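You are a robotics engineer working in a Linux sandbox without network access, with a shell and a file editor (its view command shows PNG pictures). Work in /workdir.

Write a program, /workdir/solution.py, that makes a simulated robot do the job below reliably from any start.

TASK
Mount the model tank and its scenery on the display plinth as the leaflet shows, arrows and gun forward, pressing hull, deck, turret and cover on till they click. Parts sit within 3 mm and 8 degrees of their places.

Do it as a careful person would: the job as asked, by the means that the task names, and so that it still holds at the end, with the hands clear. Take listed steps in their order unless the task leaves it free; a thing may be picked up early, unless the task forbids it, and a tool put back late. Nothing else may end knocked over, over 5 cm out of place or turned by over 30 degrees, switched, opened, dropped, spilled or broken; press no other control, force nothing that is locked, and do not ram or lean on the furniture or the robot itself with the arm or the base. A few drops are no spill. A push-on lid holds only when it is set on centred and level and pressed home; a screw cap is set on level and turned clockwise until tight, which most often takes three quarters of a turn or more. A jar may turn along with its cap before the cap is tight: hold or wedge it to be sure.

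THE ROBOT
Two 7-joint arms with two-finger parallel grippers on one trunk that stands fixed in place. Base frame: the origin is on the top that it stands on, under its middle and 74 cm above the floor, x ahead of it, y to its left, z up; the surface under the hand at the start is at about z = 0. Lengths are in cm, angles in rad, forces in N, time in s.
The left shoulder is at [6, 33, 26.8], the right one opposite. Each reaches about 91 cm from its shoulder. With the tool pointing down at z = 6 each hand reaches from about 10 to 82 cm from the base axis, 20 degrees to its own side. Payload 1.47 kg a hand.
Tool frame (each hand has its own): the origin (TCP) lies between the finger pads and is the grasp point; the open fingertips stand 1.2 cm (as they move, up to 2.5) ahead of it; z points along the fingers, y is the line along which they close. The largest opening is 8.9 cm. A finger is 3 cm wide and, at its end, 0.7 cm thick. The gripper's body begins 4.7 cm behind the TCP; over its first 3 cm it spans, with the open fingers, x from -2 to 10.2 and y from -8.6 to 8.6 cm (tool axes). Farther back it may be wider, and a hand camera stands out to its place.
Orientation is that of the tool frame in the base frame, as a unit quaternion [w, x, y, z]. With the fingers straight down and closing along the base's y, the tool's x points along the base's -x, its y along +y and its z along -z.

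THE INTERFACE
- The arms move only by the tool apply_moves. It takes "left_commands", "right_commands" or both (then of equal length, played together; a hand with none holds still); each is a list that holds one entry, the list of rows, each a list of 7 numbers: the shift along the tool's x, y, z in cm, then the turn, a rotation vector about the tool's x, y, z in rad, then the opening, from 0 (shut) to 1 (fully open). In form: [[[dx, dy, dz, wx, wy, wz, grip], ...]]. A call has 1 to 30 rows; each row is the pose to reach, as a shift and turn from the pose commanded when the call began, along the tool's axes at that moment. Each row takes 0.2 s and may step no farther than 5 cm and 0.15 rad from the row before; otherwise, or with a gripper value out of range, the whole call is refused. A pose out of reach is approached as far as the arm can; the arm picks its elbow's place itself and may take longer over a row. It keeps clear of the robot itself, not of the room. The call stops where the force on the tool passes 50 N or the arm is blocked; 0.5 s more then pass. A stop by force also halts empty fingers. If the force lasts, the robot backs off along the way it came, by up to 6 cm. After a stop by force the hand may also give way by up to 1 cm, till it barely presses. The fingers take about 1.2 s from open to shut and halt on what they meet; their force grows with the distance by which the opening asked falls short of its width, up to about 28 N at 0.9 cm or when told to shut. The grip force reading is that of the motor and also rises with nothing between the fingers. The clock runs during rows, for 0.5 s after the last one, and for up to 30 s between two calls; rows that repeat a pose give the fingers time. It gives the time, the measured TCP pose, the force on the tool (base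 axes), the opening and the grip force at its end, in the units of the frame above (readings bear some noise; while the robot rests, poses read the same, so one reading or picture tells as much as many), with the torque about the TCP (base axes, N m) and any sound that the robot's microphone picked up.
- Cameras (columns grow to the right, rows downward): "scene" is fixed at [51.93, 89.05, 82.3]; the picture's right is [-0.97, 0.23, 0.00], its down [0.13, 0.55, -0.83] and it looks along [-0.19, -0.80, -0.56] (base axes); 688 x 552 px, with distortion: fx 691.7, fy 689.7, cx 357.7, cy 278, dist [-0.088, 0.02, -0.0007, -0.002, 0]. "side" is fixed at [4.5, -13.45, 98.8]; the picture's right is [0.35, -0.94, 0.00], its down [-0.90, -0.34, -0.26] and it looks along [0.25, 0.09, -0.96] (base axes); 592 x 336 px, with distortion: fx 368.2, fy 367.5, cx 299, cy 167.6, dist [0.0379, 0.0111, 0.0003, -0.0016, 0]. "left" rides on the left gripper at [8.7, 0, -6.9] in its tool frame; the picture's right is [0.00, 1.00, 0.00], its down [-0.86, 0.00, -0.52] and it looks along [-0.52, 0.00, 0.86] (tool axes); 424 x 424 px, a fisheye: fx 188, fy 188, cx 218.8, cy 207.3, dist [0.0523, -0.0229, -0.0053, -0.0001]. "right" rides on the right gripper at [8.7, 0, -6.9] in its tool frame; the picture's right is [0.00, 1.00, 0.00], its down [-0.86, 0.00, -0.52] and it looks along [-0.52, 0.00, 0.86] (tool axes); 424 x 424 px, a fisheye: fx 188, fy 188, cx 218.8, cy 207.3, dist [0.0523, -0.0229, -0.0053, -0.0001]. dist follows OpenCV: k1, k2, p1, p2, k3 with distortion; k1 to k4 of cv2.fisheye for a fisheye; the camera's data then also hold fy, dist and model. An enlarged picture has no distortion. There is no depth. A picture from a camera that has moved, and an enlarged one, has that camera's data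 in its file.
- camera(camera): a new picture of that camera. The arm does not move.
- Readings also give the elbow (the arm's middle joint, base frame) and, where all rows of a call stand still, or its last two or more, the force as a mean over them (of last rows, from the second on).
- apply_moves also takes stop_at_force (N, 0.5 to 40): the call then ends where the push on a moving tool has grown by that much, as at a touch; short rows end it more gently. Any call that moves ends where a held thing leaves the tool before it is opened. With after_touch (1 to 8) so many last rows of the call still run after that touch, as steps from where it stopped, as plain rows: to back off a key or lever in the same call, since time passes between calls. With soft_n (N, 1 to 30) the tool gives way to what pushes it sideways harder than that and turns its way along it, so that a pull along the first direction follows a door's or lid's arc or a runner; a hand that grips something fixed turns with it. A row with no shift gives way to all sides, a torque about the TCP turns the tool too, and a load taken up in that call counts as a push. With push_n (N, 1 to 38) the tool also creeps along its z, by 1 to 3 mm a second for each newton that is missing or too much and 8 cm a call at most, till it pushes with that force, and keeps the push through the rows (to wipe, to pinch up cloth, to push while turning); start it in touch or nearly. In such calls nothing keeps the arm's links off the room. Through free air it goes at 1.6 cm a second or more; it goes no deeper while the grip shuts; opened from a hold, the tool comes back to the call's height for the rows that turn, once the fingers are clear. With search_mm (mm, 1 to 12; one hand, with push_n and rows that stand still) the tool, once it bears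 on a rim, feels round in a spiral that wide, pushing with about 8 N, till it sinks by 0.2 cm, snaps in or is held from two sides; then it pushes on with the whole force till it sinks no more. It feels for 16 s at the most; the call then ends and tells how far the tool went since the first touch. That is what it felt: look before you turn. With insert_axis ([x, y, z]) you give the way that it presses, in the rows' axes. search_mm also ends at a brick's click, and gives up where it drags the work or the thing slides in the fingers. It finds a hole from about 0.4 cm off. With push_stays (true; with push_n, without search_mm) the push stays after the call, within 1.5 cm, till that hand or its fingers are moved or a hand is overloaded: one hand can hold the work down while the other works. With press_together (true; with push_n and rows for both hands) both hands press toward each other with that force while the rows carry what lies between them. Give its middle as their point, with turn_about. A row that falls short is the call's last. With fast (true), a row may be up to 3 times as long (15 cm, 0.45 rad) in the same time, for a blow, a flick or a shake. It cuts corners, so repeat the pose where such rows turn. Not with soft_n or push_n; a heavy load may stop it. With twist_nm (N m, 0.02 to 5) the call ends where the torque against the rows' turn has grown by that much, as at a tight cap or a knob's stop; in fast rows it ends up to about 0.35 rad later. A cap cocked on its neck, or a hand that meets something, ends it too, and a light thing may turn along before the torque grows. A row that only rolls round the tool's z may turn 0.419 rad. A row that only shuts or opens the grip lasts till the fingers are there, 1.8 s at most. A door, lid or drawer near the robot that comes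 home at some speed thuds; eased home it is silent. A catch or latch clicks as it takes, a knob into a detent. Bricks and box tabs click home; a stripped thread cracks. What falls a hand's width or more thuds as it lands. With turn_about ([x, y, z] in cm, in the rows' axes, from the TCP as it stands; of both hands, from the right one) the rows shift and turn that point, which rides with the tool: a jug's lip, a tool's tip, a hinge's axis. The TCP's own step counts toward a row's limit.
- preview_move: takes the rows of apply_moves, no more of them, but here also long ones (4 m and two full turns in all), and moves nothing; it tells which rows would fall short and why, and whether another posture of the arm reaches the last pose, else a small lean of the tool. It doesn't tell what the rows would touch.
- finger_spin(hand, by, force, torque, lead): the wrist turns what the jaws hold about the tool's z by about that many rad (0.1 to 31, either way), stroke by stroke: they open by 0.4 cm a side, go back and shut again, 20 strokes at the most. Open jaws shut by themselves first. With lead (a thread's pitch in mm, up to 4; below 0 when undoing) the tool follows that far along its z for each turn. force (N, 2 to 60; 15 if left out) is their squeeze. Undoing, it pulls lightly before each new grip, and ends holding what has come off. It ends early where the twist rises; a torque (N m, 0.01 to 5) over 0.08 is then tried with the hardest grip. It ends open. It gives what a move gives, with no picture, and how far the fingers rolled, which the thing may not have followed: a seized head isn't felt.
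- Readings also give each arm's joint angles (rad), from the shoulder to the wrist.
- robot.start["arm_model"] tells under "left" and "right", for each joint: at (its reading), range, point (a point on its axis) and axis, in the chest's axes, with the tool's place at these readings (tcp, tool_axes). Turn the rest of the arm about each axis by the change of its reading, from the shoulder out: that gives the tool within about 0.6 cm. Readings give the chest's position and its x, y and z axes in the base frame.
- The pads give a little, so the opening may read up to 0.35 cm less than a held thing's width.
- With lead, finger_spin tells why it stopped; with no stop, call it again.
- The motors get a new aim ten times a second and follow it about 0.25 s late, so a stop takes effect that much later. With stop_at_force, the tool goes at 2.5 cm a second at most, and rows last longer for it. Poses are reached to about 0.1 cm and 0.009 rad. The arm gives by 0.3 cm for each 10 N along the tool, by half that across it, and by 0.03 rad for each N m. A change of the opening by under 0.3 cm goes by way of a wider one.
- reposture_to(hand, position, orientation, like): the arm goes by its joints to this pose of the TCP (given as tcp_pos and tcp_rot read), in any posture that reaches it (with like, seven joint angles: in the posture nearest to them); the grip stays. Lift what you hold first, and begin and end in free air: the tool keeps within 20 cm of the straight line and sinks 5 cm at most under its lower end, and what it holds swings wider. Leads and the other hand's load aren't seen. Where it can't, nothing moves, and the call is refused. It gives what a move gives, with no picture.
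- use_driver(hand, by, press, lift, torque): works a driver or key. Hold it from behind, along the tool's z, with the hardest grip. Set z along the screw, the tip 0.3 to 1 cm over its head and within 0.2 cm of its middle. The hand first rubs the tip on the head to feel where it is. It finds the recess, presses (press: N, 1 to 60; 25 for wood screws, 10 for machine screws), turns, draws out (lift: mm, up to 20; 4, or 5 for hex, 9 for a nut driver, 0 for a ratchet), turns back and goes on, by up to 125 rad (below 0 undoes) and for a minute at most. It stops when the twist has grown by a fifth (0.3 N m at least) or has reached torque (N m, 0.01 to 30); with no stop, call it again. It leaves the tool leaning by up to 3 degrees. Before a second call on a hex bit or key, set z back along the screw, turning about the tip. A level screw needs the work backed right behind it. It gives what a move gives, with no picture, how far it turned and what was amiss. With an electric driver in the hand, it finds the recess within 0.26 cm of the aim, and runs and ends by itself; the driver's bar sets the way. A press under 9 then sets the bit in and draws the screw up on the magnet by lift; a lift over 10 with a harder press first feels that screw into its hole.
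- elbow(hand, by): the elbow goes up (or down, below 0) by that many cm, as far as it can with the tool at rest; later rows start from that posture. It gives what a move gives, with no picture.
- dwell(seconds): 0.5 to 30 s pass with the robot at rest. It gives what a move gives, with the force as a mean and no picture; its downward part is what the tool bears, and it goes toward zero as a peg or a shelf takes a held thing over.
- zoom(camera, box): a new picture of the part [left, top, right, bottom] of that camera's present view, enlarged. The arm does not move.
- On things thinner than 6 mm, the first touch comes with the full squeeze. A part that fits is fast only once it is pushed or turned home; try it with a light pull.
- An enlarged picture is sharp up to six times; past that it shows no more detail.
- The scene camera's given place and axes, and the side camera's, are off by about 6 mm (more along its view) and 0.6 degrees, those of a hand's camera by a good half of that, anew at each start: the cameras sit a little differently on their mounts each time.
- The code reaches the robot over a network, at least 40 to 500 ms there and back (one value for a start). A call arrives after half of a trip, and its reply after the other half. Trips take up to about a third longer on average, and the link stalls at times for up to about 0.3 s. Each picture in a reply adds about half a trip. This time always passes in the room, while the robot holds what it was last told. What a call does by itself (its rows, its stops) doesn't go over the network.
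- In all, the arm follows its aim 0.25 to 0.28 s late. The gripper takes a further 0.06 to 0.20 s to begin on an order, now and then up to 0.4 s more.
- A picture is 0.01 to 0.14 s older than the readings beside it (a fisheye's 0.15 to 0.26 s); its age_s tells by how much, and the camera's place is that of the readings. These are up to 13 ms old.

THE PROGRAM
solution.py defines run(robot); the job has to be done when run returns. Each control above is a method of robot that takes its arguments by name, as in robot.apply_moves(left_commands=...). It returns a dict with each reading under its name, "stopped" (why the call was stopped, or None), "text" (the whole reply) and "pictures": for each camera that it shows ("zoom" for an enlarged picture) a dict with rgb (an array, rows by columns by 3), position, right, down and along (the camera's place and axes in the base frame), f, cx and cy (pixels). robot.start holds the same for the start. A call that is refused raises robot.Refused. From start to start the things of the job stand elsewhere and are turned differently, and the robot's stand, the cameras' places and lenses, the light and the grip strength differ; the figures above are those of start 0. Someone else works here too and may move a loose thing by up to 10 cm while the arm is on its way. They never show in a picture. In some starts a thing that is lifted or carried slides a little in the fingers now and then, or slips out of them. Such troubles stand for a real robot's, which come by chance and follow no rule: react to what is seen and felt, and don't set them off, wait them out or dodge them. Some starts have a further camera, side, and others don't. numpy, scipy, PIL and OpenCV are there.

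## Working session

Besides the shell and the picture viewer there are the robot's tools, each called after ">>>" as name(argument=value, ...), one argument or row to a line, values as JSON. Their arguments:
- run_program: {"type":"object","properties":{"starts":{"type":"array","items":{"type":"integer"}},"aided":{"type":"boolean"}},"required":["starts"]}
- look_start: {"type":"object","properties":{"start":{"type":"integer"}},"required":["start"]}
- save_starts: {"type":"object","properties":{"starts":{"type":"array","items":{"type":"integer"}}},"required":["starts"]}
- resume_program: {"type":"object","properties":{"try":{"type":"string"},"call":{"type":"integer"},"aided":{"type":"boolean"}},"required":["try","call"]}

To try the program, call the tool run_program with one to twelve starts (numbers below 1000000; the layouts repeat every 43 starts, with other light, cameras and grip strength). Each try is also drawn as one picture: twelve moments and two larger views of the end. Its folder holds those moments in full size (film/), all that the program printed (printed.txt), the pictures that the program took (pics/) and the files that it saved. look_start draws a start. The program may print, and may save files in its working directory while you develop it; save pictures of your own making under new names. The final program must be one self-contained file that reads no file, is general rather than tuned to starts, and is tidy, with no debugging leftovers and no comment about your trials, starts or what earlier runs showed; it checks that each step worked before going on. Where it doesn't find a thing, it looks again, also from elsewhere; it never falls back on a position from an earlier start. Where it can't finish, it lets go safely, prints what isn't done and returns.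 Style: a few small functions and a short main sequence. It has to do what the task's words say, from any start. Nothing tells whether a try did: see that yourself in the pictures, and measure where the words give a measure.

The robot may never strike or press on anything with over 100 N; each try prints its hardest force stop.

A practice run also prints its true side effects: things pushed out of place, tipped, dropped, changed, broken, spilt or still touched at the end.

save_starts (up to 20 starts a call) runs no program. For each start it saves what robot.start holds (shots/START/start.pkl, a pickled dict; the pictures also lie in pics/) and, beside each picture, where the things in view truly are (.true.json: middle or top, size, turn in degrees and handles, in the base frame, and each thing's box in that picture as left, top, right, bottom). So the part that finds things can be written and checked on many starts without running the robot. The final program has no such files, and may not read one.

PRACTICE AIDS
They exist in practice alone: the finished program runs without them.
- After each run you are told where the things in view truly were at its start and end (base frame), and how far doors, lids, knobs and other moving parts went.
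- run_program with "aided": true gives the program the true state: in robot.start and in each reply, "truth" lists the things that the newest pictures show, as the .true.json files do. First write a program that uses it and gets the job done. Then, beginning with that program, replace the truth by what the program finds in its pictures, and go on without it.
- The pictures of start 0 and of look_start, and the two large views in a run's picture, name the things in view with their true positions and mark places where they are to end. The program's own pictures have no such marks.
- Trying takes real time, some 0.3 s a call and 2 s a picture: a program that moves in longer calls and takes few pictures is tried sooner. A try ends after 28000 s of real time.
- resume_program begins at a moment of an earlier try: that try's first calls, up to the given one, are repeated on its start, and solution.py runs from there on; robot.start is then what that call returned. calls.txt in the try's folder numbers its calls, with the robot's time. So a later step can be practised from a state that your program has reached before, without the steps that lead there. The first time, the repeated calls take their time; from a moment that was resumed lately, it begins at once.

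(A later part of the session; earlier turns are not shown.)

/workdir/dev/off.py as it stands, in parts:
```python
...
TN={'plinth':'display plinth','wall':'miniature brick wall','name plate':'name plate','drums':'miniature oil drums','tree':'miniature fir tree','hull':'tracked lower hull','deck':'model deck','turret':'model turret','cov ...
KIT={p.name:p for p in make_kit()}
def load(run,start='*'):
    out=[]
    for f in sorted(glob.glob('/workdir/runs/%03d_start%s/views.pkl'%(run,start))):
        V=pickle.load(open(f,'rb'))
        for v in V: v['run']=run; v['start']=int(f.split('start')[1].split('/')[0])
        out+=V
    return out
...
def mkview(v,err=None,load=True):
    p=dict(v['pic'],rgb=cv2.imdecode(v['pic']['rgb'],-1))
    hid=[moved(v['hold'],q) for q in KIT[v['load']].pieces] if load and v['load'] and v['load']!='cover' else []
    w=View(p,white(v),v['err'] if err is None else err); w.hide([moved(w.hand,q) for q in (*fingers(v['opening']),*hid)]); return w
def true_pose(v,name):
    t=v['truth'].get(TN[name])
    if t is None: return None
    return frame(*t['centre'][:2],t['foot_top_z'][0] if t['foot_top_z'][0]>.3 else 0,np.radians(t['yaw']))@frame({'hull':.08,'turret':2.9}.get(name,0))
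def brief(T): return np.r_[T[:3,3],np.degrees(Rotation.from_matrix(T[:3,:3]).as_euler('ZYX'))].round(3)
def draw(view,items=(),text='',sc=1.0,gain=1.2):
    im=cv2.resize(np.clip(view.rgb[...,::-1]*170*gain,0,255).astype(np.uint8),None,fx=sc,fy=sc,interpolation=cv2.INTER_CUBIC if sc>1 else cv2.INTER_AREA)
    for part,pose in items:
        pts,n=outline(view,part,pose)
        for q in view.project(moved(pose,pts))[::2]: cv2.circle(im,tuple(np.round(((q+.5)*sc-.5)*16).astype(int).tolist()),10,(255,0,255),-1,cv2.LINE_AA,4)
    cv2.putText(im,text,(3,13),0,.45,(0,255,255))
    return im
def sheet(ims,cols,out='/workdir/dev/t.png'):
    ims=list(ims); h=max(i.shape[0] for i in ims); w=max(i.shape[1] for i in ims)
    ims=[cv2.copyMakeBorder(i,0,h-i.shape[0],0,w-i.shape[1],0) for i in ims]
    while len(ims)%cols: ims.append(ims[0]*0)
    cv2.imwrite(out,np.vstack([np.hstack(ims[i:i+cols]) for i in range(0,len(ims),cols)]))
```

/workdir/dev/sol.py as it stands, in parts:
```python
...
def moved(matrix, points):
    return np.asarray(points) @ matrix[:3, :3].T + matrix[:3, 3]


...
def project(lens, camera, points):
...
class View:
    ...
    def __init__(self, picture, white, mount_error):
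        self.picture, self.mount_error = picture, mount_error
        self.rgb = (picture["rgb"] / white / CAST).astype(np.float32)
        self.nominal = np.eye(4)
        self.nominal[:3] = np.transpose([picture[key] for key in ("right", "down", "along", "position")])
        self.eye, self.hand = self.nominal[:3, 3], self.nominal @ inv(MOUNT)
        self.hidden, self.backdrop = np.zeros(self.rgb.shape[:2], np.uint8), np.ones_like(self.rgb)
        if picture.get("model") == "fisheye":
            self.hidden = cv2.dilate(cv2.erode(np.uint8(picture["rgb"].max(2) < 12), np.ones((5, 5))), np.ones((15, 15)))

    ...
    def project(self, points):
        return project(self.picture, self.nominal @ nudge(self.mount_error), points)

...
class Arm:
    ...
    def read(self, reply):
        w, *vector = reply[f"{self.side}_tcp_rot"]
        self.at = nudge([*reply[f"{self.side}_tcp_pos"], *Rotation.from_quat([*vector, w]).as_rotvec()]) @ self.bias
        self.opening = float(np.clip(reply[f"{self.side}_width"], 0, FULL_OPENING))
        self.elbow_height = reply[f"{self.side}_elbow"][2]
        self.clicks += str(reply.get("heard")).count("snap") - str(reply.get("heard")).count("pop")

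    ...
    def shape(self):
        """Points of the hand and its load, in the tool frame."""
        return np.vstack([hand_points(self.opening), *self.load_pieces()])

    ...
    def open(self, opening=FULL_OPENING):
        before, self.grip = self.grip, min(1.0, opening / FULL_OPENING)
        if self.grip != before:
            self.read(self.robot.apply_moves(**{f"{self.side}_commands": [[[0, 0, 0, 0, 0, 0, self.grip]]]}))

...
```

>>> run_program(
  starts=[1096,1097,1098,1099,1100,1101,1102,1103,1104,1105,1106,1107],
)

```text
start 1096: the program ran to its end; ended at 675 s after 310 calls; force stops 0; side effects: none; picture: runs/098_start1096/film.png
truly, at the start (base frame, cm): display plinth middle [21.9, -31.7, 1.2], turned 79.0 degrees; miniature brick wall middle [43.1, -44.9, 1.2], turned -57.0 degrees; name plate middle [24.3, -52.6, 1.0], turned -169.0 degrees; miniature fir tree middle [42.7, -13.2, 2.1], turned 115.0 degrees; miniature oil drums middle [49.2, -47.8, 0.9], turned -155.0 degrees; tracked lower hull middle [12.9, -50.8, 0.9], turned 57.0 degrees; model deck middle [36.4, -33.1, 0.5], turned 79.0 degrees; model turret middle [32.4, -48.3, 0.7], turned -85.0 degrees; clear display cover middle [33.4, -9.0, 2.9], turned -89.0 degrees; toy tank carton middle [67.0, 9.1, 15.0], turned -92.0 degrees; toy tank carton middle [67.0, 9.5, 5.0], turned -89.0 degrees; display case leaflet middle [63.6, -26.8, 13.3], turned -89.0 degrees; commander figure middle [45.0, 26.0, 1.7], turned -90.0 degrees; turret roof middle [36.5, 25.1, 0.8], turned -84.0 degrees
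truly, at the end (base frame, cm): display plinth middle [22.1, -31.9, 1.2], turned 79.0 degrees; miniature brick wall middle [19.1, -38.6, 2.5], turned 79.0 degrees; name plate middle [22.6, -39.0, 2.3], turned 79.0 degrees; miniature fir tree middle [22.4, -23.7, 3.4], turned -43.0 degrees; miniature oil drums middle [24.9, -24.3, 2.2], turned 79.0 degrees; tracked lower hull middle [22.3, -31.1, 2.7], turned 79.0 degrees; model deck middle [22.3, -31.1, 3.8], turned 79.0 degrees; model turret middle [21.7, -34.1, 4.6], turned 79.0 degrees; clear display cover middle [22.1, -31.9, 3.9], turned 79.0 degrees; toy tank leaflet middle [63.9, 45.5, 13.3], turned -90.0 degrees
All parts are mounted.

start 1097: the program ran to its end; ended at 586 s after 265 calls; force stops 0; side effects: none; picture: runs/098_start1097/film.png
truly, at the start (base frame, cm): display plinth middle [27.4, -3.2, 1.2], turned -86.0 degrees; miniature brick wall middle [44.0, -7.1, 1.2], turned 146.0 degrees; name plate middle [19.6, -7.1, 1.0], turned 21.0 degrees; miniature fir tree middle [48.2, 17.4, 2.1], turned 171.0 degrees; miniature oil drums middle [42.3, -22.5, 0.9], turned 78.0 degrees; tracked lower hull middle [18.3, -26.1, 0.9], turned 76.0 degrees; model deck middle [30.1, -31.2, 0.5], turned 54.0 degrees; model turret middle [47.2, -32.2, 0.7], turned 119.0 degrees; clear display cover middle [29.8, 23.0, 2.9], turned 116.0 degrees; display case leaflet middle [64.6, -7.4, 13.3], turned -91.0 degrees; toy tank carton middle [67.0, 29.1, 15.0], turned -92.0 degrees; toy tank carton middle [67.0, 29.5, 5.0], turned -89.0 degrees
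truly, at the end (base frame, cm): display plinth middle [27.6, -2.9, 1.2], turned -86.0 degrees; miniature brick wall middle [28.7, 4.4, 2.5], turned 94.0 degrees; name plate middle [25.2, 3.8, 2.3], turned 95.0 degrees; miniature fir tree middle [29.5, -10.9, 3.4], turned 13.0 degrees; miniature oil drums middle [26.9, -11.0, 2.2], turned 94.0 degrees; tracked lower hull middle [27.6, -3.7, 2.7], turned -86.0 degrees; model deck middle [27.6, -3.7, 3.8], turned -86.0 degrees; model turret middle [27.4, -0.7, 4.6], turned -85.0 degrees; clear display cover middle [27.6, -2.9, 3.9], turned 94.0 degrees; toy tank carton middle [67.0, 29.1, 15.0], turned -92.0 degrees; commander figure middle [45.0, 46.0, 1.7], turned -90.0 degrees
All parts are mounted.

start 1098: the program ran to its end; ended at 697 s after 292 calls; force stops 0; side effects: none; picture: runs/098_start1098/film.png
truly, at the start (base frame, cm): display plinth middle [20.8, -3.7, 1.2], turned 91.0 degrees; miniature brick wall middle [45.7, -15.1, 1.2], turned 144.0 degrees; name plate middle [32.3, -11.4, 1.0], turned -171.0 degrees; miniature fir tree middle [42.2, -3.6, 2.1], turned -149.0 degrees; miniature oil drums middle [13.0, -9.6, 0.9], turned 67.0 degrees; tracked lower hull middle [25.7, -30.2, 0.9], turned 101.0 degrees; model deck middle [34.4, -19.9, 0.5], turned 2.0 degrees; model turret middle [38.8, -29.9, 0.7], turned -25.0 degrees; clear display cover middle [25.8, 18.1, 2.9], turned 150.0 degrees; display case leaflet middle [63.9, -12.5, 13.3], turned -90.0 degrees; toy tank carton middle [67.0, 24.1, 15.0], turned -92.0 degrees; toy tank carton middle [67.0, 24.5, 5.0], turned -89.0 degrees
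truly, at the end (base frame, cm): display plinth middle [20.9, -3.6, 1.2], turned 91.0 degrees; miniature brick wall middle [19.3, -10.8, 2.5], turned 91.0 degrees; name plate middle [22.8, -10.5, 2.3], turned -89.0 degrees; miniature fir tree middle [19.5, 4.5, 3.4], turned 61.0 degrees; miniature oil drums middle [22.1, 4.4, 2.2], turned 91.0 degrees; tracked lower hull middle [20.9, -2.8, 2.7], turned 91.0 degrees; model deck middle [20.9, -2.8, 3.8], turned 91.0 degrees; model turret middle [20.9, -5.9, 4.6], turned 90.0 degrees; clear display cover middle [20.9, -3.6, 3.9], turned 91.0 degrees; toy tank leaflet middle [63.9, 60.5, 13.3], turned -90.0 degrees
Setback: the drums slipped out of the fingers.
All parts are mounted.

start 1099: the program ran to its end; ended at 665 s after 310 calls; force stops 0; side effects: none; picture: runs/098_start1099/film.png
truly, at the start (base frame, cm): display plinth middle [24.5, -22.4, 1.2], turned -91.0 degrees; miniature brick wall middle [34.5, -18.7, 1.2], turned -164.0 degrees; name plate middle [37.2, -6.9, 1.0], turned -59.0 degrees; miniature fir tree middle [32.3, -12.1, 2.1], turned 15.0 degrees; miniature oil drums middle [14.1, 20.9, 0.9], turned 62.0 degrees; tracked lower hull middle [0.2, -17.2, 0.9], turned 148.0 degrees; model deck middle [12.3, -21.7, 0.5], turned -85.0 degrees; model turret middle [43.1, -33.2, 0.7], turned 35.0 degrees; clear display cover middle [27.8, 13.7, 2.9], turned 87.0 degrees; display case leaflet middle [54.0, -5.5, 13.3], turned -89.0 degrees; toy tank carton middle [57.0, 29.1, 15.0], turned -92.0 degrees; toy tank carton middle [57.0, 29.5, 5.0], turned -89.0 degrees
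truly, at the end (base frame, cm): display plinth middle [24.7, -22.5, 1.2], turned -91.0 degrees; miniature brick wall middle [26.5, -15.3, 2.5], turned -91.0 degrees; name plate middle [23.0, -15.5, 2.3], turned -91.0 degrees; miniature fir tree middle [25.9, -30.6, 3.4], turned -25.0 degrees; miniature oil drums middle [23.3, -30.4, 2.2], turned -91.0 degrees; tracked lower hull middle [24.7, -23.3, 2.7], turned -91.0 degrees; model deck middle [24.7, -23.3, 3.8], turned -91.0 degrees; model turret middle [24.8, -20.2, 4.6], turned -91.0 degrees; clear display cover middle [24.7, -22.5, 3.9], turned 89.0 degrees; toy tank carton middle [57.0, 29.1, 15.0], turned -92.0 degrees; toy tank leaflet middle [53.9, 65.5, 13.3], turned -90.0 degrees
Setback: the left arm fell short.
All parts are mounted.

start 1100: the program ran to its end; ended at 609 s after 290 calls; force stops 0; side effects: none; picture: runs/098_start1100/film.png
truly, at the start (base frame, cm): display plinth middle [15.1, -17.3, 1.2], turned 7.0 degrees; miniature brick wall middle [24.5, -26.6, 1.2], turned 10.0 degrees; name plate middle [48.0, -11.0, 1.0], turned -144.0 degrees; miniature fir tree middle [32.2, -7.3, 2.1], turned 132.0 degrees; miniature oil drums middle [39.9, -14.9, 0.9], turned 174.0 degrees; tracked lower hull middle [20.8, -39.7, 0.9], turned -136.0 degrees; model deck middle [43.9, -24.0, 0.5], turned -38.0 degrees; model turret middle [39.4, -36.2, 0.7], turned 68.0 degrees; clear display cover middle [35.5, 2.8, 2.9], turned -172.0 degrees; display case leaflet middle [63.5, -15.1, 13.3], turned -90.0 degrees; toy tank carton middle [67.0, 19.1, 15.0], turned -92.0 degrees; toy tank carton middle [67.0, 19.5, 5.0], turned -89.0 degrees; turret roof middle [36.5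, 35.1, 0.8], turned -84.0 degrees; commander figure middle [45.0, 36.0, 1.7], turned -90.0 degrees; toy turret middle [27.0, 35.1, 1.0], turned -95.0 degrees
truly, at the end (base frame, cm): display plinth middle [15.5, -17.2, 1.2], turned 7.0 degrees; miniature brick wall middle [8.2, -16.4, 2.5], turned 7.0 degrees; name plate middle [8.9, -19.8, 2.3], turned 7.0 degrees; miniature fir tree middle [23.4, -14.8, 3.4], turned 171.0 degrees; miniature oil drums middle [23.6, -17.4, 2.2], turned 7.0 degrees; tracked lower hull middle [16.4, -17.1, 2.7], turned 7.0 degrees; model deck middle [16.3, -17.1, 3.8], turned 7.0 degrees; model turret middle [13.3, -17.5, 4.6], turned 7.0 degrees; clear display cover middle [15.5, -17.2, 3.9], turned -173.0 degrees; toy tank leaflet middle [63.9, 55.5, 13.3], turned -90.0 degrees
All parts are mounted.

start 1101: the program ran to its end; ended at 544 s after 268 calls; force stops 0; side effects: none; picture: runs/098_start1101/film.png
truly, at the start (base frame, cm): display plinth middle [30.4, -12.3, 1.2], turned -90.0 degrees; miniature brick wall middle [23.4, -20.9, 1.2], turned 121.0 degrees; name plate middle [10.7, -22.0, 1.0], turned 85.0 degrees; miniature fir tree middle [38.4, -18.2, 2.1], turned 138.0 degrees; miniature oil drums middle [31.8, 2.8, 0.9], turned 178.0 degrees; tracked lower hull middle [31.2, -30.1, 0.9], turned 70.0 degrees; model deck middle [16.6, -10.8, 0.5], turned 159.0 degrees; model turret middle [46.1, -15.7, 0.7], turned -109.0 degrees; clear display cover middle [29.7, 22.0, 2.9], turned -175.0 degrees; toy tank carton middle [67.0, 29.1, 15.0], turned -92.0 degrees; display case leaflet middle [62.3, -5.5, 13.3], turned -89.0 degrees; toy tank carton middle [67.0, 29.5, 5.0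], turned -89.0 degrees; commander figure middle [45.0, 46.0, 1.7], turned -90.0 degrees; turret roof middle [36.6, 45.1, 0.8], turned -84.0 degrees
truly, at the end (base frame, cm): display plinth middle [30.7, -11.9, 1.2], turned -89.0 degrees; miniature brick wall middle [32.2, -4.7, 2.5], turned 91.0 degrees; name plate middle [28.8, -5.0, 2.3], turned 91.0 degrees; miniature fir tree middle [32.1, -20.0, 3.4], turned 113.0 degrees; miniature oil drums middle [29.4, -19.9, 2.2], turned -89.0 degrees; tracked lower hull middle [30.7, -12.8, 2.7], turned -89.0 degrees; model deck middle [30.7, -12.7, 3.8], turned -89.0 degrees; model turret middle [30.6, -9.7, 4.6], turned -89.0 degrees; clear display cover middle [30.7, -11.9, 3.9], turned -89.0 degrees; toy tank carton middle [67.0, 29.1, 15.0], turned -92.0 degrees; commander figure middle [45.0, 46.0, 1.7], turned -90.0 degrees
All parts are mounted.

start 1102: the program ran to its end; ended at 596 s after 277 calls; force stops 0; side effects: none; picture: runs/098_start1102/film.png
truly, at the start (base frame, cm): display plinth middle [34.9, -33.0, 1.2], turned 22.0 degrees; miniature brick wall middle [43.0, -50.9, 1.2], turned -111.0 degrees; name plate middle [9.9, -61.3, 1.0], turned 27.0 degrees; miniature fir tree middle [44.2, -15.4, 2.1], turned -152.0 degrees; miniature oil drums middle [37.6, -45.6, 0.9], turned 11.0 degrees; tracked lower hull middle [48.5, -59.3, 0.9], turned 178.0 degrees; model deck middle [18.1, -48.0, 0.5], turned 89.0 degrees; model turret middle [33.8, -63.6, 0.7], turned -47.0 degrees; clear display cover middle [31.0, -14.8, 2.9], turned -152.0 degrees; toy tank carton middle [67.0, -0.9, 15.0], turned -92.0 degrees; turret roof middle [36.5, 15.1, 0.8], turned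 -84.0 degrees; commander figure middle [45.0, 16.0, 1.7], turned -90.0 degrees; toy turret middle [27.0, 15.1, 1.0], turned -95.0 degrees; toy tank carton middle [67.0, -0.5, 5.0], turned -89.0 degrees
truly, at the end (base frame, cm): display plinth middle [35.4, -33.3, 1.2], turned 22.0 degrees; miniature brick wall middle [28.1, -34.4, 2.5], turned 22.0 degrees; name plate middle [29.6, -37.5, 2.3], turned -158.0 degrees; miniature fir tree middle [42.4, -29.1, 3.4], turned -21.0 degrees; miniature oil drums middle [43.3, -31.5, 2.2], turned 22.0 degrees; tracked lower hull middle [36.1, -33.0, 2.7], turned 22.0 degrees; model deck middle [36.1, -33.0, 3.8], turned 22.0 degrees; model turret middle [33.3, -34.1, 4.6], turned 22.0 degrees; clear display cover middle [35.4, -33.3, 3.9], turned -158.0 degrees; toy tank leaflet middle [63.9, 35.5, 13.3], turned -90.0 degrees
All parts are mounted.

start 1103: the program ran to its end; ended at 610 s after 323 calls; force stops 0; side effects: none; picture: runs/098_start1103/film.png
truly, at the start (base frame, cm): display plinth middle [26.3, -7.4, 1.2], turned 20.0 degrees; miniature brick wall middle [39.0, 4.6, 1.2], turned -65.0 degrees; name plate middle [12.1, -12.7, 1.0], turned 101.0 degrees; miniature fir tree middle [45.9, -5.0, 2.1], turned -69.0 degrees; miniature oil drums middle [27.3, 4.5, 0.9], turned 159.0 degrees; tracked lower hull middle [20.6, -31.7, 0.9], turned -88.0 degrees; model deck middle [27.6, -32.3, 0.5], turned -78.0 degrees; model turret middle [45.0, -25.9, 0.7], turned 66.0 degrees; clear display cover middle [36.4, 18.7, 2.9], turned 84.0 degrees; display case leaflet middle [63.6, -9.6, 13.3], turned -90.0 degrees; toy tank carton middle [67.0, 29.1, 15.0], turned -92.0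 degrees; toy tank carton middle [67.0, 29.5, 5.0], turned -89.0 degrees
truly, at the end (base frame, cm): display plinth middle [26.6, -7.1, 1.2], turned 21.0 degrees; miniature brick wall middle [19.3, -8.1, 2.5], turned -159.0 degrees; name plate middle [20.9, -11.2, 2.3], turned 21.0 degrees; miniature fir tree middle [33.8, -3.0, 3.4], turned -117.0 degrees; miniature oil drums middle [34.6, -5.5, 2.2], turned -159.0 degrees; tracked lower hull middle [27.4, -6.8, 2.7], turned 21.0 degrees; model deck middle [27.4, -6.8, 3.8], turned 21.0 degrees; model turret middle [24.5, -7.9, 4.6], turned 21.0 degrees; clear display cover middle [26.6, -7.1, 3.9], turned 21.0 degrees; toy tank carton middle [67.0, 29.1, 15.0], turned -92.0 degrees; commander figure middle [45.0, 46.0, 1.7], turned -90.0 degrees
All parts are mounted.

start 1104: the program ran to its end; ended at 621 s after 271 calls; force stops 0; side effects: none; picture: runs/098_start1104/film.png
truly, at the start (base frame, cm): display plinth middle [30.6, -10.9, 1.2], turned -90.0 degrees; miniature brick wall middle [22.5, -1.7, 1.2], turned 95.0 degrees; name plate middle [46.1, 11.1, 1.0], turned 117.0 degrees; miniature fir tree middle [17.2, -22.2, 2.1], turned -71.0 degrees; miniature oil drums middle [46.5, -22.1, 0.9], turned -34.0 degrees; tracked lower hull middle [25.4, -30.7, 0.9], turned 130.0 degrees; model deck middle [35.2, -32.9, 0.5], turned -107.0 degrees; model turret middle [41.2, -17.3, 0.7], turned 86.0 degrees; clear display cover middle [27.3, 12.6, 2.9], turned 169.0 degrees; display case leaflet middle [64.5, -16.9, 13.3], turned -91.0 degrees; toy tank carton middle [67.0, 29.1, 15.0], turned -92.0 degrees
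truly, at the end (base frame, cm): display plinth middle [30.6, -11.0, 1.2], turned -90.0 degrees; miniature brick wall middle [32.3, -3.8, 2.5], turned 90.0 degrees; name plate middle [28.8, -4.0, 2.3], turned 90.0 degrees; miniature fir tree middle [31.9, -19.0, 3.4], turned -111.0 degrees; miniature oil drums middle [29.3, -18.9, 2.2], turned -90.0 degrees; tracked lower hull middle [30.6, -11.8, 2.7], turned -90.0 degrees; model deck middle [30.6, -11.8, 3.8], turned -90.0 degrees; model turret middle [30.6, -8.7, 4.6], turned -90.0 degrees; clear display cover middle [30.6, -11.0, 3.9], turned -90.0 degrees; toy tank carton middle [67.0, 29.1, 15.0], turned -92.0 degrees; commander figure middle [45.0, 46.0, 1.7], turned -90.0 degrees
All parts are mounted.

start 1105: the program ran to its end; ended at 852 s after 400 calls; force stops 0; side effects: none; picture: runs/098_start1105/film.png
truly, at the start (base frame, cm): display plinth middle [12.8, -16.0, 1.2], turned -93.0 degrees; miniature brick wall middle [33.4, -25.5, 1.2], turned -61.0 degrees; name plate middle [41.8, -33.4, 1.0], turned -149.0 degrees; miniature fir tree middle [19.6, -17.0, 2.1], turned 144.0 degrees; miniature oil drums middle [46.5, -25.3, 0.9], turned -42.0 degrees; tracked lower hull middle [27.5, -37.6, 0.9], turned -10.0 degrees; model deck middle [16.1, -35.3, 0.5], turned -99.0 degrees; model turret middle [26.7, -45.1, 0.7], turned 4.0 degrees; clear display cover middle [32.3, 13.9, 2.9], turned -145.0 degrees; display case leaflet middle [59.3, -17.9, 13.3], turned -91.0 degrees; toy tank carton middle [62.0, 19.1, 15.0], turned -92.0 degrees; toy tank carton middle [62.0, 19.5, 5.0], turned -89.0 degrees
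truly, at the end (base frame, cm): display plinth middle [12.9, -15.9, 1.2], turned -93.0 degrees; miniature brick wall middle [14.9, -8.8, 2.5], turned 87.0 degrees; name plate middle [11.5, -8.9, 2.3], turned -93.0 degrees; miniature fir tree middle [13.8, -24.1, 3.4], turned 154.0 degrees; miniature oil drums middle [11.2, -23.8, 2.2], turned -93.0 degrees; tracked lower hull middle [12.9, -16.7, 2.7], turned -93.0 degrees; model deck middle [12.9, -16.7, 3.8], turned -93.0 degrees; model turret middle [13.0, -13.6, 4.6], turned -93.0 degrees; clear display cover middle [12.9, -15.9, 3.9], turned -93.0 degrees; toy tank leaflet middle [58.9, 55.5, 13.3], turned -90.0 degrees
Setback: the right arm fell short.
All parts are mounted.

start 1106: the program ran to its end; ended at 570 s after 285 calls; force stops 0; side effects: none; picture: runs/098_start1106/film.png
truly, at the start (base frame, cm): display plinth middle [32.0, -0.3, 1.2], turned 167.0 degrees; miniature brick wall middle [30.0, -21.2, 1.2], turned 16.0 degrees; name plate middle [38.4, -10.1, 1.0], turned -41.0 degrees; miniature fir tree middle [46.0, 8.4, 2.1], turned -25.0 degrees; miniature oil drums middle [49.0, -10.7, 0.9], turned 123.0 degrees; tracked lower hull middle [21.3, -31.5, 0.9], turned 5.0 degrees; model deck middle [22.2, -10.6, 0.5], turned 173.0 degrees; model turret middle [38.2, -21.8, 0.7], turned -61.0 degrees; clear display cover middle [28.5, 18.3, 2.9], turned 155.0 degrees; toy tank carton middle [67.0, 29.1, 15.0], turned -92.0 degrees; toy tank carton middle [67.0, 29.5, 5.0], turned -89.0 degrees; display case leaflet middle [63.0, -4.9, 13.3], turned -90.0 degrees; commander figure middle [45.0, 46.0, 1.7], turned -90.0 degrees; turret roof middle [36.6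, 45.1, 0.8], turned -84.0 degrees; toy turret middle [27.0, 45.1, 1.0], turned -95.0 degrees
truly, at the end (base frame, cm): display plinth middle [32.2, -0.3, 1.2], turned 167.0 degrees; miniature brick wall middle [38.9, -3.6, 2.5], turned -13.0 degrees; name plate middle [39.4, -0.1, 2.3], turned -13.0 degrees; miniature fir tree middle [24.0, 0.2, 3.4], turned -87.0 degrees; miniature oil drums middle [24.7, 2.7, 2.2], turned -13.0 degrees; tracked lower hull middle [31.4, -0.2, 2.7], turned 167.0 degrees; model deck middle [31.5, -0.2, 3.8], turned 167.0 degrees; model turret middle [34.4, -0.8, 4.6], turned 167.0 degrees; clear display cover middle [32.2, -0.3, 3.9], turned -13.0 degrees; toy tank carton middle [67.0, 29.1, 15.0], turned -92.0 degrees; commander figure middle [45.0, 46.0, 1.7], turned -90.0 degrees
Setback: the turret did not show at the expected place.
All parts are mounted.

start 1107: the program ran to its end; ended at 543 s after 264 calls; force stops 0; side effects: none; picture: runs/098_start1107/film.png
truly, at the start (base frame, cm): display plinth middle [37.7, -16.8, 1.2], turned -94.0 degrees; miniature brick wall middle [24.9, 3.5, 1.2], turned 64.0 degrees; name plate middle [47.4, -0.2, 1.0], turned 128.0 degrees; miniature fir tree middle [19.9, -7.5, 2.1], turned 132.0 degrees; miniature oil drums middle [28.3, -7.8, 0.9], turned 74.0 degrees; tracked lower hull middle [33.9, -34.1, 0.9], turned -167.0 degrees; model deck middle [11.7, -19.6, 0.5], turned 45.0 degrees; model turret middle [56.4, -37.4, 0.7], turned 146.0 degrees; clear display cover middle [35.4, 17.6, 2.9], turned 163.0 degrees; display case leaflet middle [64.7, -9.8, 13.3], turned -90.0 degrees; toy tank carton middle [67.0, 29.1, 15.0], turned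 -92.0 degrees; toy tank carton middle [67.0, 29.5, 5.0], turned -89.0 degrees
truly, at the end (base frame, cm): display plinth middle [37.8, -16.6, 1.2], turned -94.0 degrees; miniature brick wall middle [39.9, -9.5, 2.5], turned 86.0 degrees; name plate middle [36.4, -9.6, 2.3], turned 86.0 degrees; miniature fir tree middle [38.5, -24.8, 3.4], turned 57.0 degrees; miniature oil drums middle [35.9, -24.5, 2.2], turned 86.0 degrees; tracked lower hull middle [37.7, -17.4, 2.7], turned -94.0 degrees; model deck middle [37.7, -17.4, 3.8], turned -94.0 degrees; model turret middle [37.9, -14.4, 4.6], turned -94.0 degrees; clear display cover middle [37.8, -16.6, 3.9], turned -94.0 degrees; toy tank carton middle [67.0, 29.1, 15.0], turned -92.0 degrees; commander figure middle [45.0, 46.0, 1.7], turned -90.0 degrees
All parts are mounted.
```

```bash
cd /workdir/dev; cat endchk.py; python3 endchk.py <<'E'
1096 22.1 -31.9 79 19.1 -38.6 79 22.6 -39.0 79 22.4 -23.7 -43 24.9 -24.3 79 22.3 -31.1 79 22.3 -31.1 79 21.7 -34.1 79 22.1 -31.9 79
1097 27.6 -2.9 -86 28.7 4.4 94 25.2 3.8 95 29.5 -10.9 13 26.9 -11.0 94 27.6 -3.7 -86 27.6 -3.7 -86 27.4 -0.7 -85 27.6 -2.9 94
1098 20.9 -3.6 91 19.3 -10.8 91 22.8 -10.5 -89 19.5 4.5 61 22.1 4.4 91 20.9 -2.8 91 20.9 -2.8 91 20.9 -5.9 90 20.9 -3.6 91
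1099 24.7 -22.5 -91 26.5 -15.3 -91 23.0 -15.5 -91 25.9 -30.6 -25 23.3 -30.4 -91 24.7 -23.3 -91 24.7 -23.3 -91 24.8 -20.2 -91 24.7 -22.5 89
1100 15.5 -17.2 7 8.2 -16.4 7 8.9 -19.8 7 23.4 -14.8 171 23.6 -17.4 7 16.4 -17.1 7 16.3 -17.1 7 13.3 -17.5 7 15.5 -17.2 -173
1101 30.7 -11.9 -89 32.2 -4.7 91 28.8 -5.0 91 32.1 -20.0 113 29.4 -19.9 -89 30.7 -12.8 -89 30.7 -12.7 -89 30.6 -9.7 -89 30.7 -11.9 -89
1102 35.4 -33.3 22 28.1 -34.4 22 29.6 -37.5 -158 42.4 -29.1 -21 43.3 -31.5 22 36.1 -33.0 22 36.1 -33.0 22 33.3 -34.1 22 35.4 -33.3 -158
1103 26.6 -7.1 21 19.3 -8.1 -159 20.9 -11.2 21 33.8 -3.0 -117 34.6 -5.5 -159 27.4 -6.8 21 27.4 -6.8 21 24.5 -7.9 21 26.6 -7.1 21
1104 30.6 -11.0 -90 32.3 -3.8 90 28.8 -4.0 90 31.9 -19.0 -111 29.3 -18.9 -90 30.6 -11.8 -90 30.6 -11.8 -90 30.6 -8.7 -90 30.6 -11.0 -90
1105 12.9 -15.9 -93 14.9 -8.8 87 11.5 -8.9 -93 13.8 -24.1 154 11.2 -23.8 -93 12.9 -16.7 -93 12.9 -16.7 -93 13.0 -13.6 -93 12.9 -15.9 -93
1106 32.2 -0.3 167 38.9 -3.6 -13 39.4 -0.1 -13 24.0 0.2 -87 24.7 2.7 -13 31.4 -0.2 167 31.5 -0.2 167 34.4 -0.8 167 32.2 -0.3 -13
1107 37.8 -16.6 -94 39.9 -9.5 86 36.4 -9.6 86 38.5 -24.8 57 35.9 -24.5 86 37.7 -17.4 -94 37.7 -17.4 -94 37.9 -14.4 -94 37.8 -16.6 -94
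E
ls ../runs/098_start1097/pics | tail -8
```

```text
from off import *
import sys
# rows: start, then x y yaw of plinth wall plate tree drums hull deck turret cover
names=['wall','name plate','tree','drums','hull','deck','turret','cover']; worst=np.zeros((8,2))
for line in sys.stdin:
    a=np.array(line.split(),float); P=a[1:].reshape(9,3); T=frame(*P[0,:2],0,np.radians(P[0,2])); out=[]
    for i,(n,p) in enumerate(zip(names,P[1:])):
        q=frame(*p[:2],0,np.radians(p[2]))@frame({'hull':.08,'turret':2.9}.get(n,0))
        d=norm((inv(T)@q)[:2,3]-KIT[n].seat[:2])*10; per=360 if n in('hull','deck','turret') else 180
        ang=0 if n=='tree' else abs((p[2]-P[0,2]+per/2)%per-per/2); worst[i]=np.maximum(worst[i],(d,ang)); out.append((d,ang))
    print(int(a[0]),'worst mm %.1f deg %.0f'%tuple(np.max(out,axis=0)))
print(dict(zip(names,worst.round(1).tolist())))
1096 worst mm 0.7 deg 0
1097 worst mm 1.4 deg 1
1098 worst mm 0.5 deg 1
1099 worst mm 1.0 deg 0
1100 worst mm 1.5 deg 0
1101 worst mm 1.3 deg 0
1102 worst mm 0.9 deg 0
1103 worst mm 1.1 deg 0
1104 worst mm 1.0 deg 0
1105 worst mm 0.7 deg 0
1106 worst mm 1.6 deg 0
1107 worst mm 1.0 deg 0
{'wall': [1.0, 0.0], 'name plate': [1.4, 1.0], 'tree': [1.2, 0.0], 'drums': [1.5, 0.0], 'hull': [1.4, 0.0], 'deck': [1.6, 0.0], 'turret': [0.9, 1.0], 'cover': [0.0, 0.0]}
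270_zoom.json
270_zoom.png
283_zoom.json
283_zoom.png
286_zoom.json
286_zoom.png
294_zoom.json
294_zoom.png
```

View /workdir/runs/098_start1097/film.png

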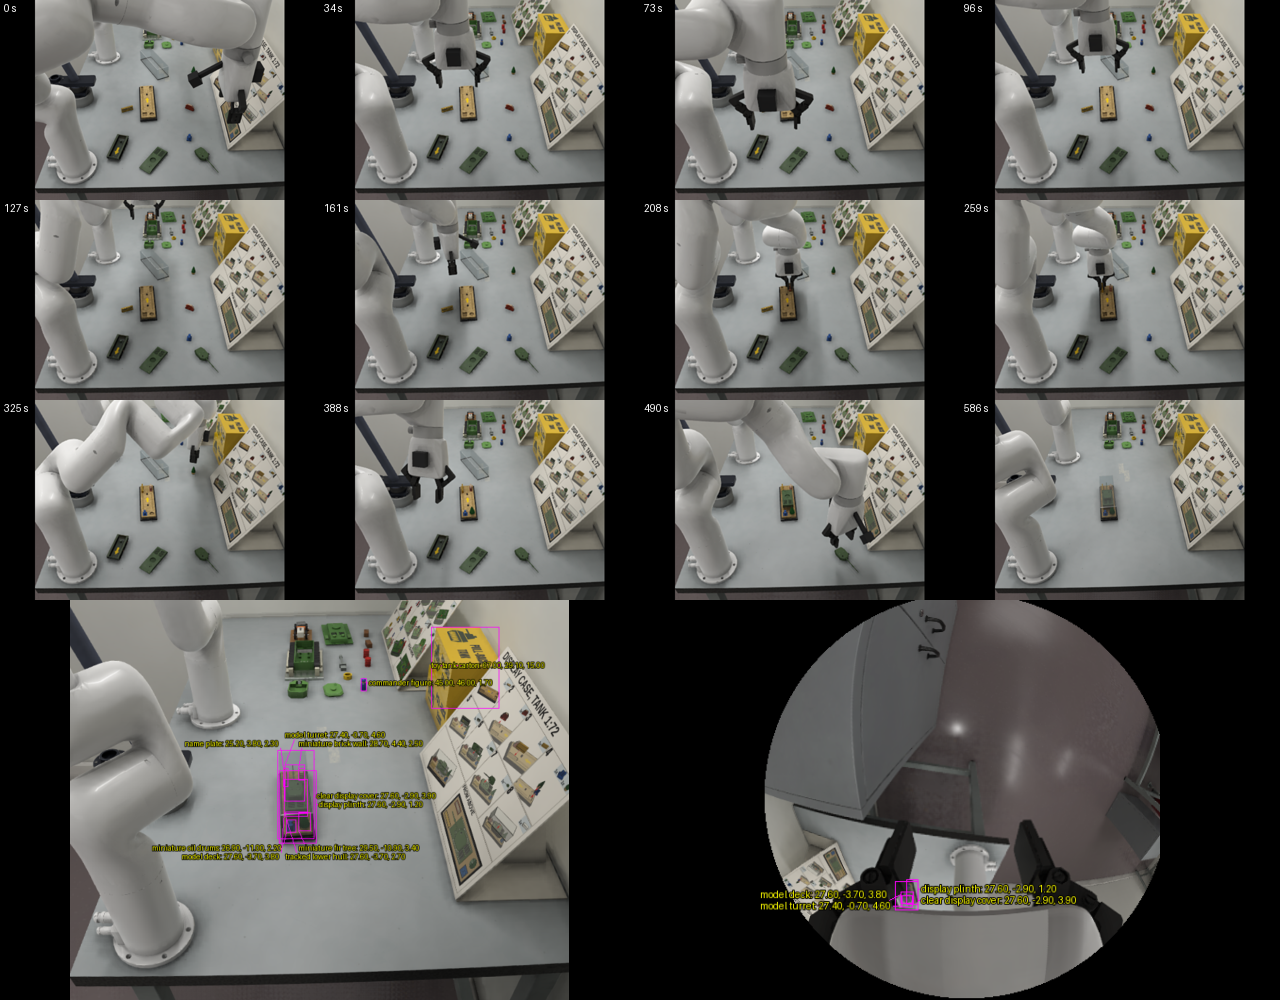

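```bash
cd /workdir/dev; cat > z5.py <<'E'
from off import *
V=load(83); ims=[]
for name in 'name plate','wall','drums':
    best={}
    for v in V:
        t=v['truth'].get(TN[name])
        if v['stack'][-2:]!=['measure','look'] or v['tag']!=name or v['load'] or not t or t['tilt']>2 or t['foot_top_z'][0]>.2: continue
        T=true_pose(v,name); e=moved(inv(T),np.array(v['pic']['position']))
        s=abs(e[1])/norm(e)**2; k=e[1]>0
        if s>best.get(k,(0,))[0]: best[k]=(s,v,T)
    for k in (True,False):
        s,v,T=best[k]; w=mkview(v); px=w.project(moved(T,KIT[name].points)); c=px.mean(0); r=int(np.ptp(px,axis=0).max()*.7)
        im=cv2.getRectSubPix(draw(w),(2*r,2*r),tuple(map(float,c))); im=cv2.resize(im,(260,260),interpolation=cv2.INTER_CUBIC)
        cv2.putText(im,name+(' +y' if k else ' -y'),(3,13),0,.45,(0,0,0)); ims.append(im)
sheet(ims[::2]+ims[1::2],3)
E
python3 z5.py
```

```text
(no output)
```

View /workdir/dev/t.png

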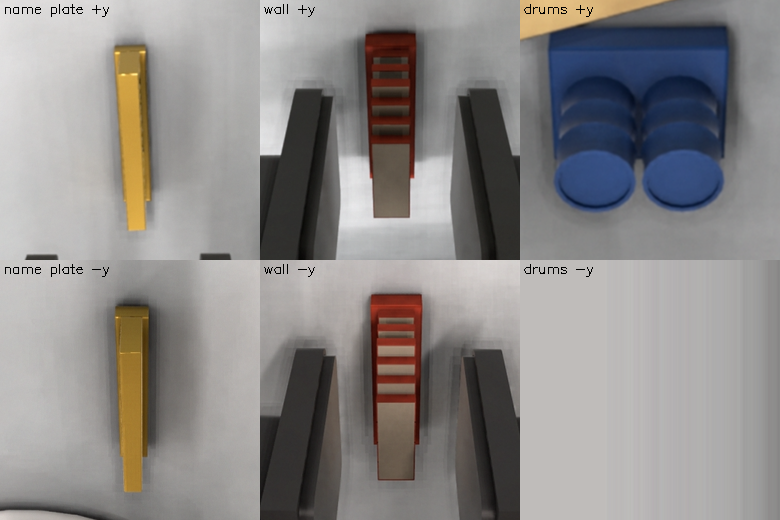

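```bash
cd /workdir/dev; python3 - <<'E'
s=open('z5.py').read()
s=s.replace("v['stack'][-2:]!=['measure','look'] or v['tag']!=name or v['load'] or ","v['pic'].get('model')=='fisheye' or v['load'] or ")
s=s.replace("s=abs(e[1])/norm(e)**2; k=e[1]>0","""s=v['pic']['f']*abs(e[1])/norm(e)**2; k=e[1]>0
        if s>best.get(k,(0,))[0]:
            w=mkview(v); px=w.project(moved(T,KIT[name].points)).astype(int)
            if px.min()<0 or (px>=w.rgb.shape[1::-1]).any() or w.hidden[px[:,1],px[:,0]].any(): continue""")
open('z5.py','w').write(s)
E
python3 z5.py
```

```text
(no output)
```

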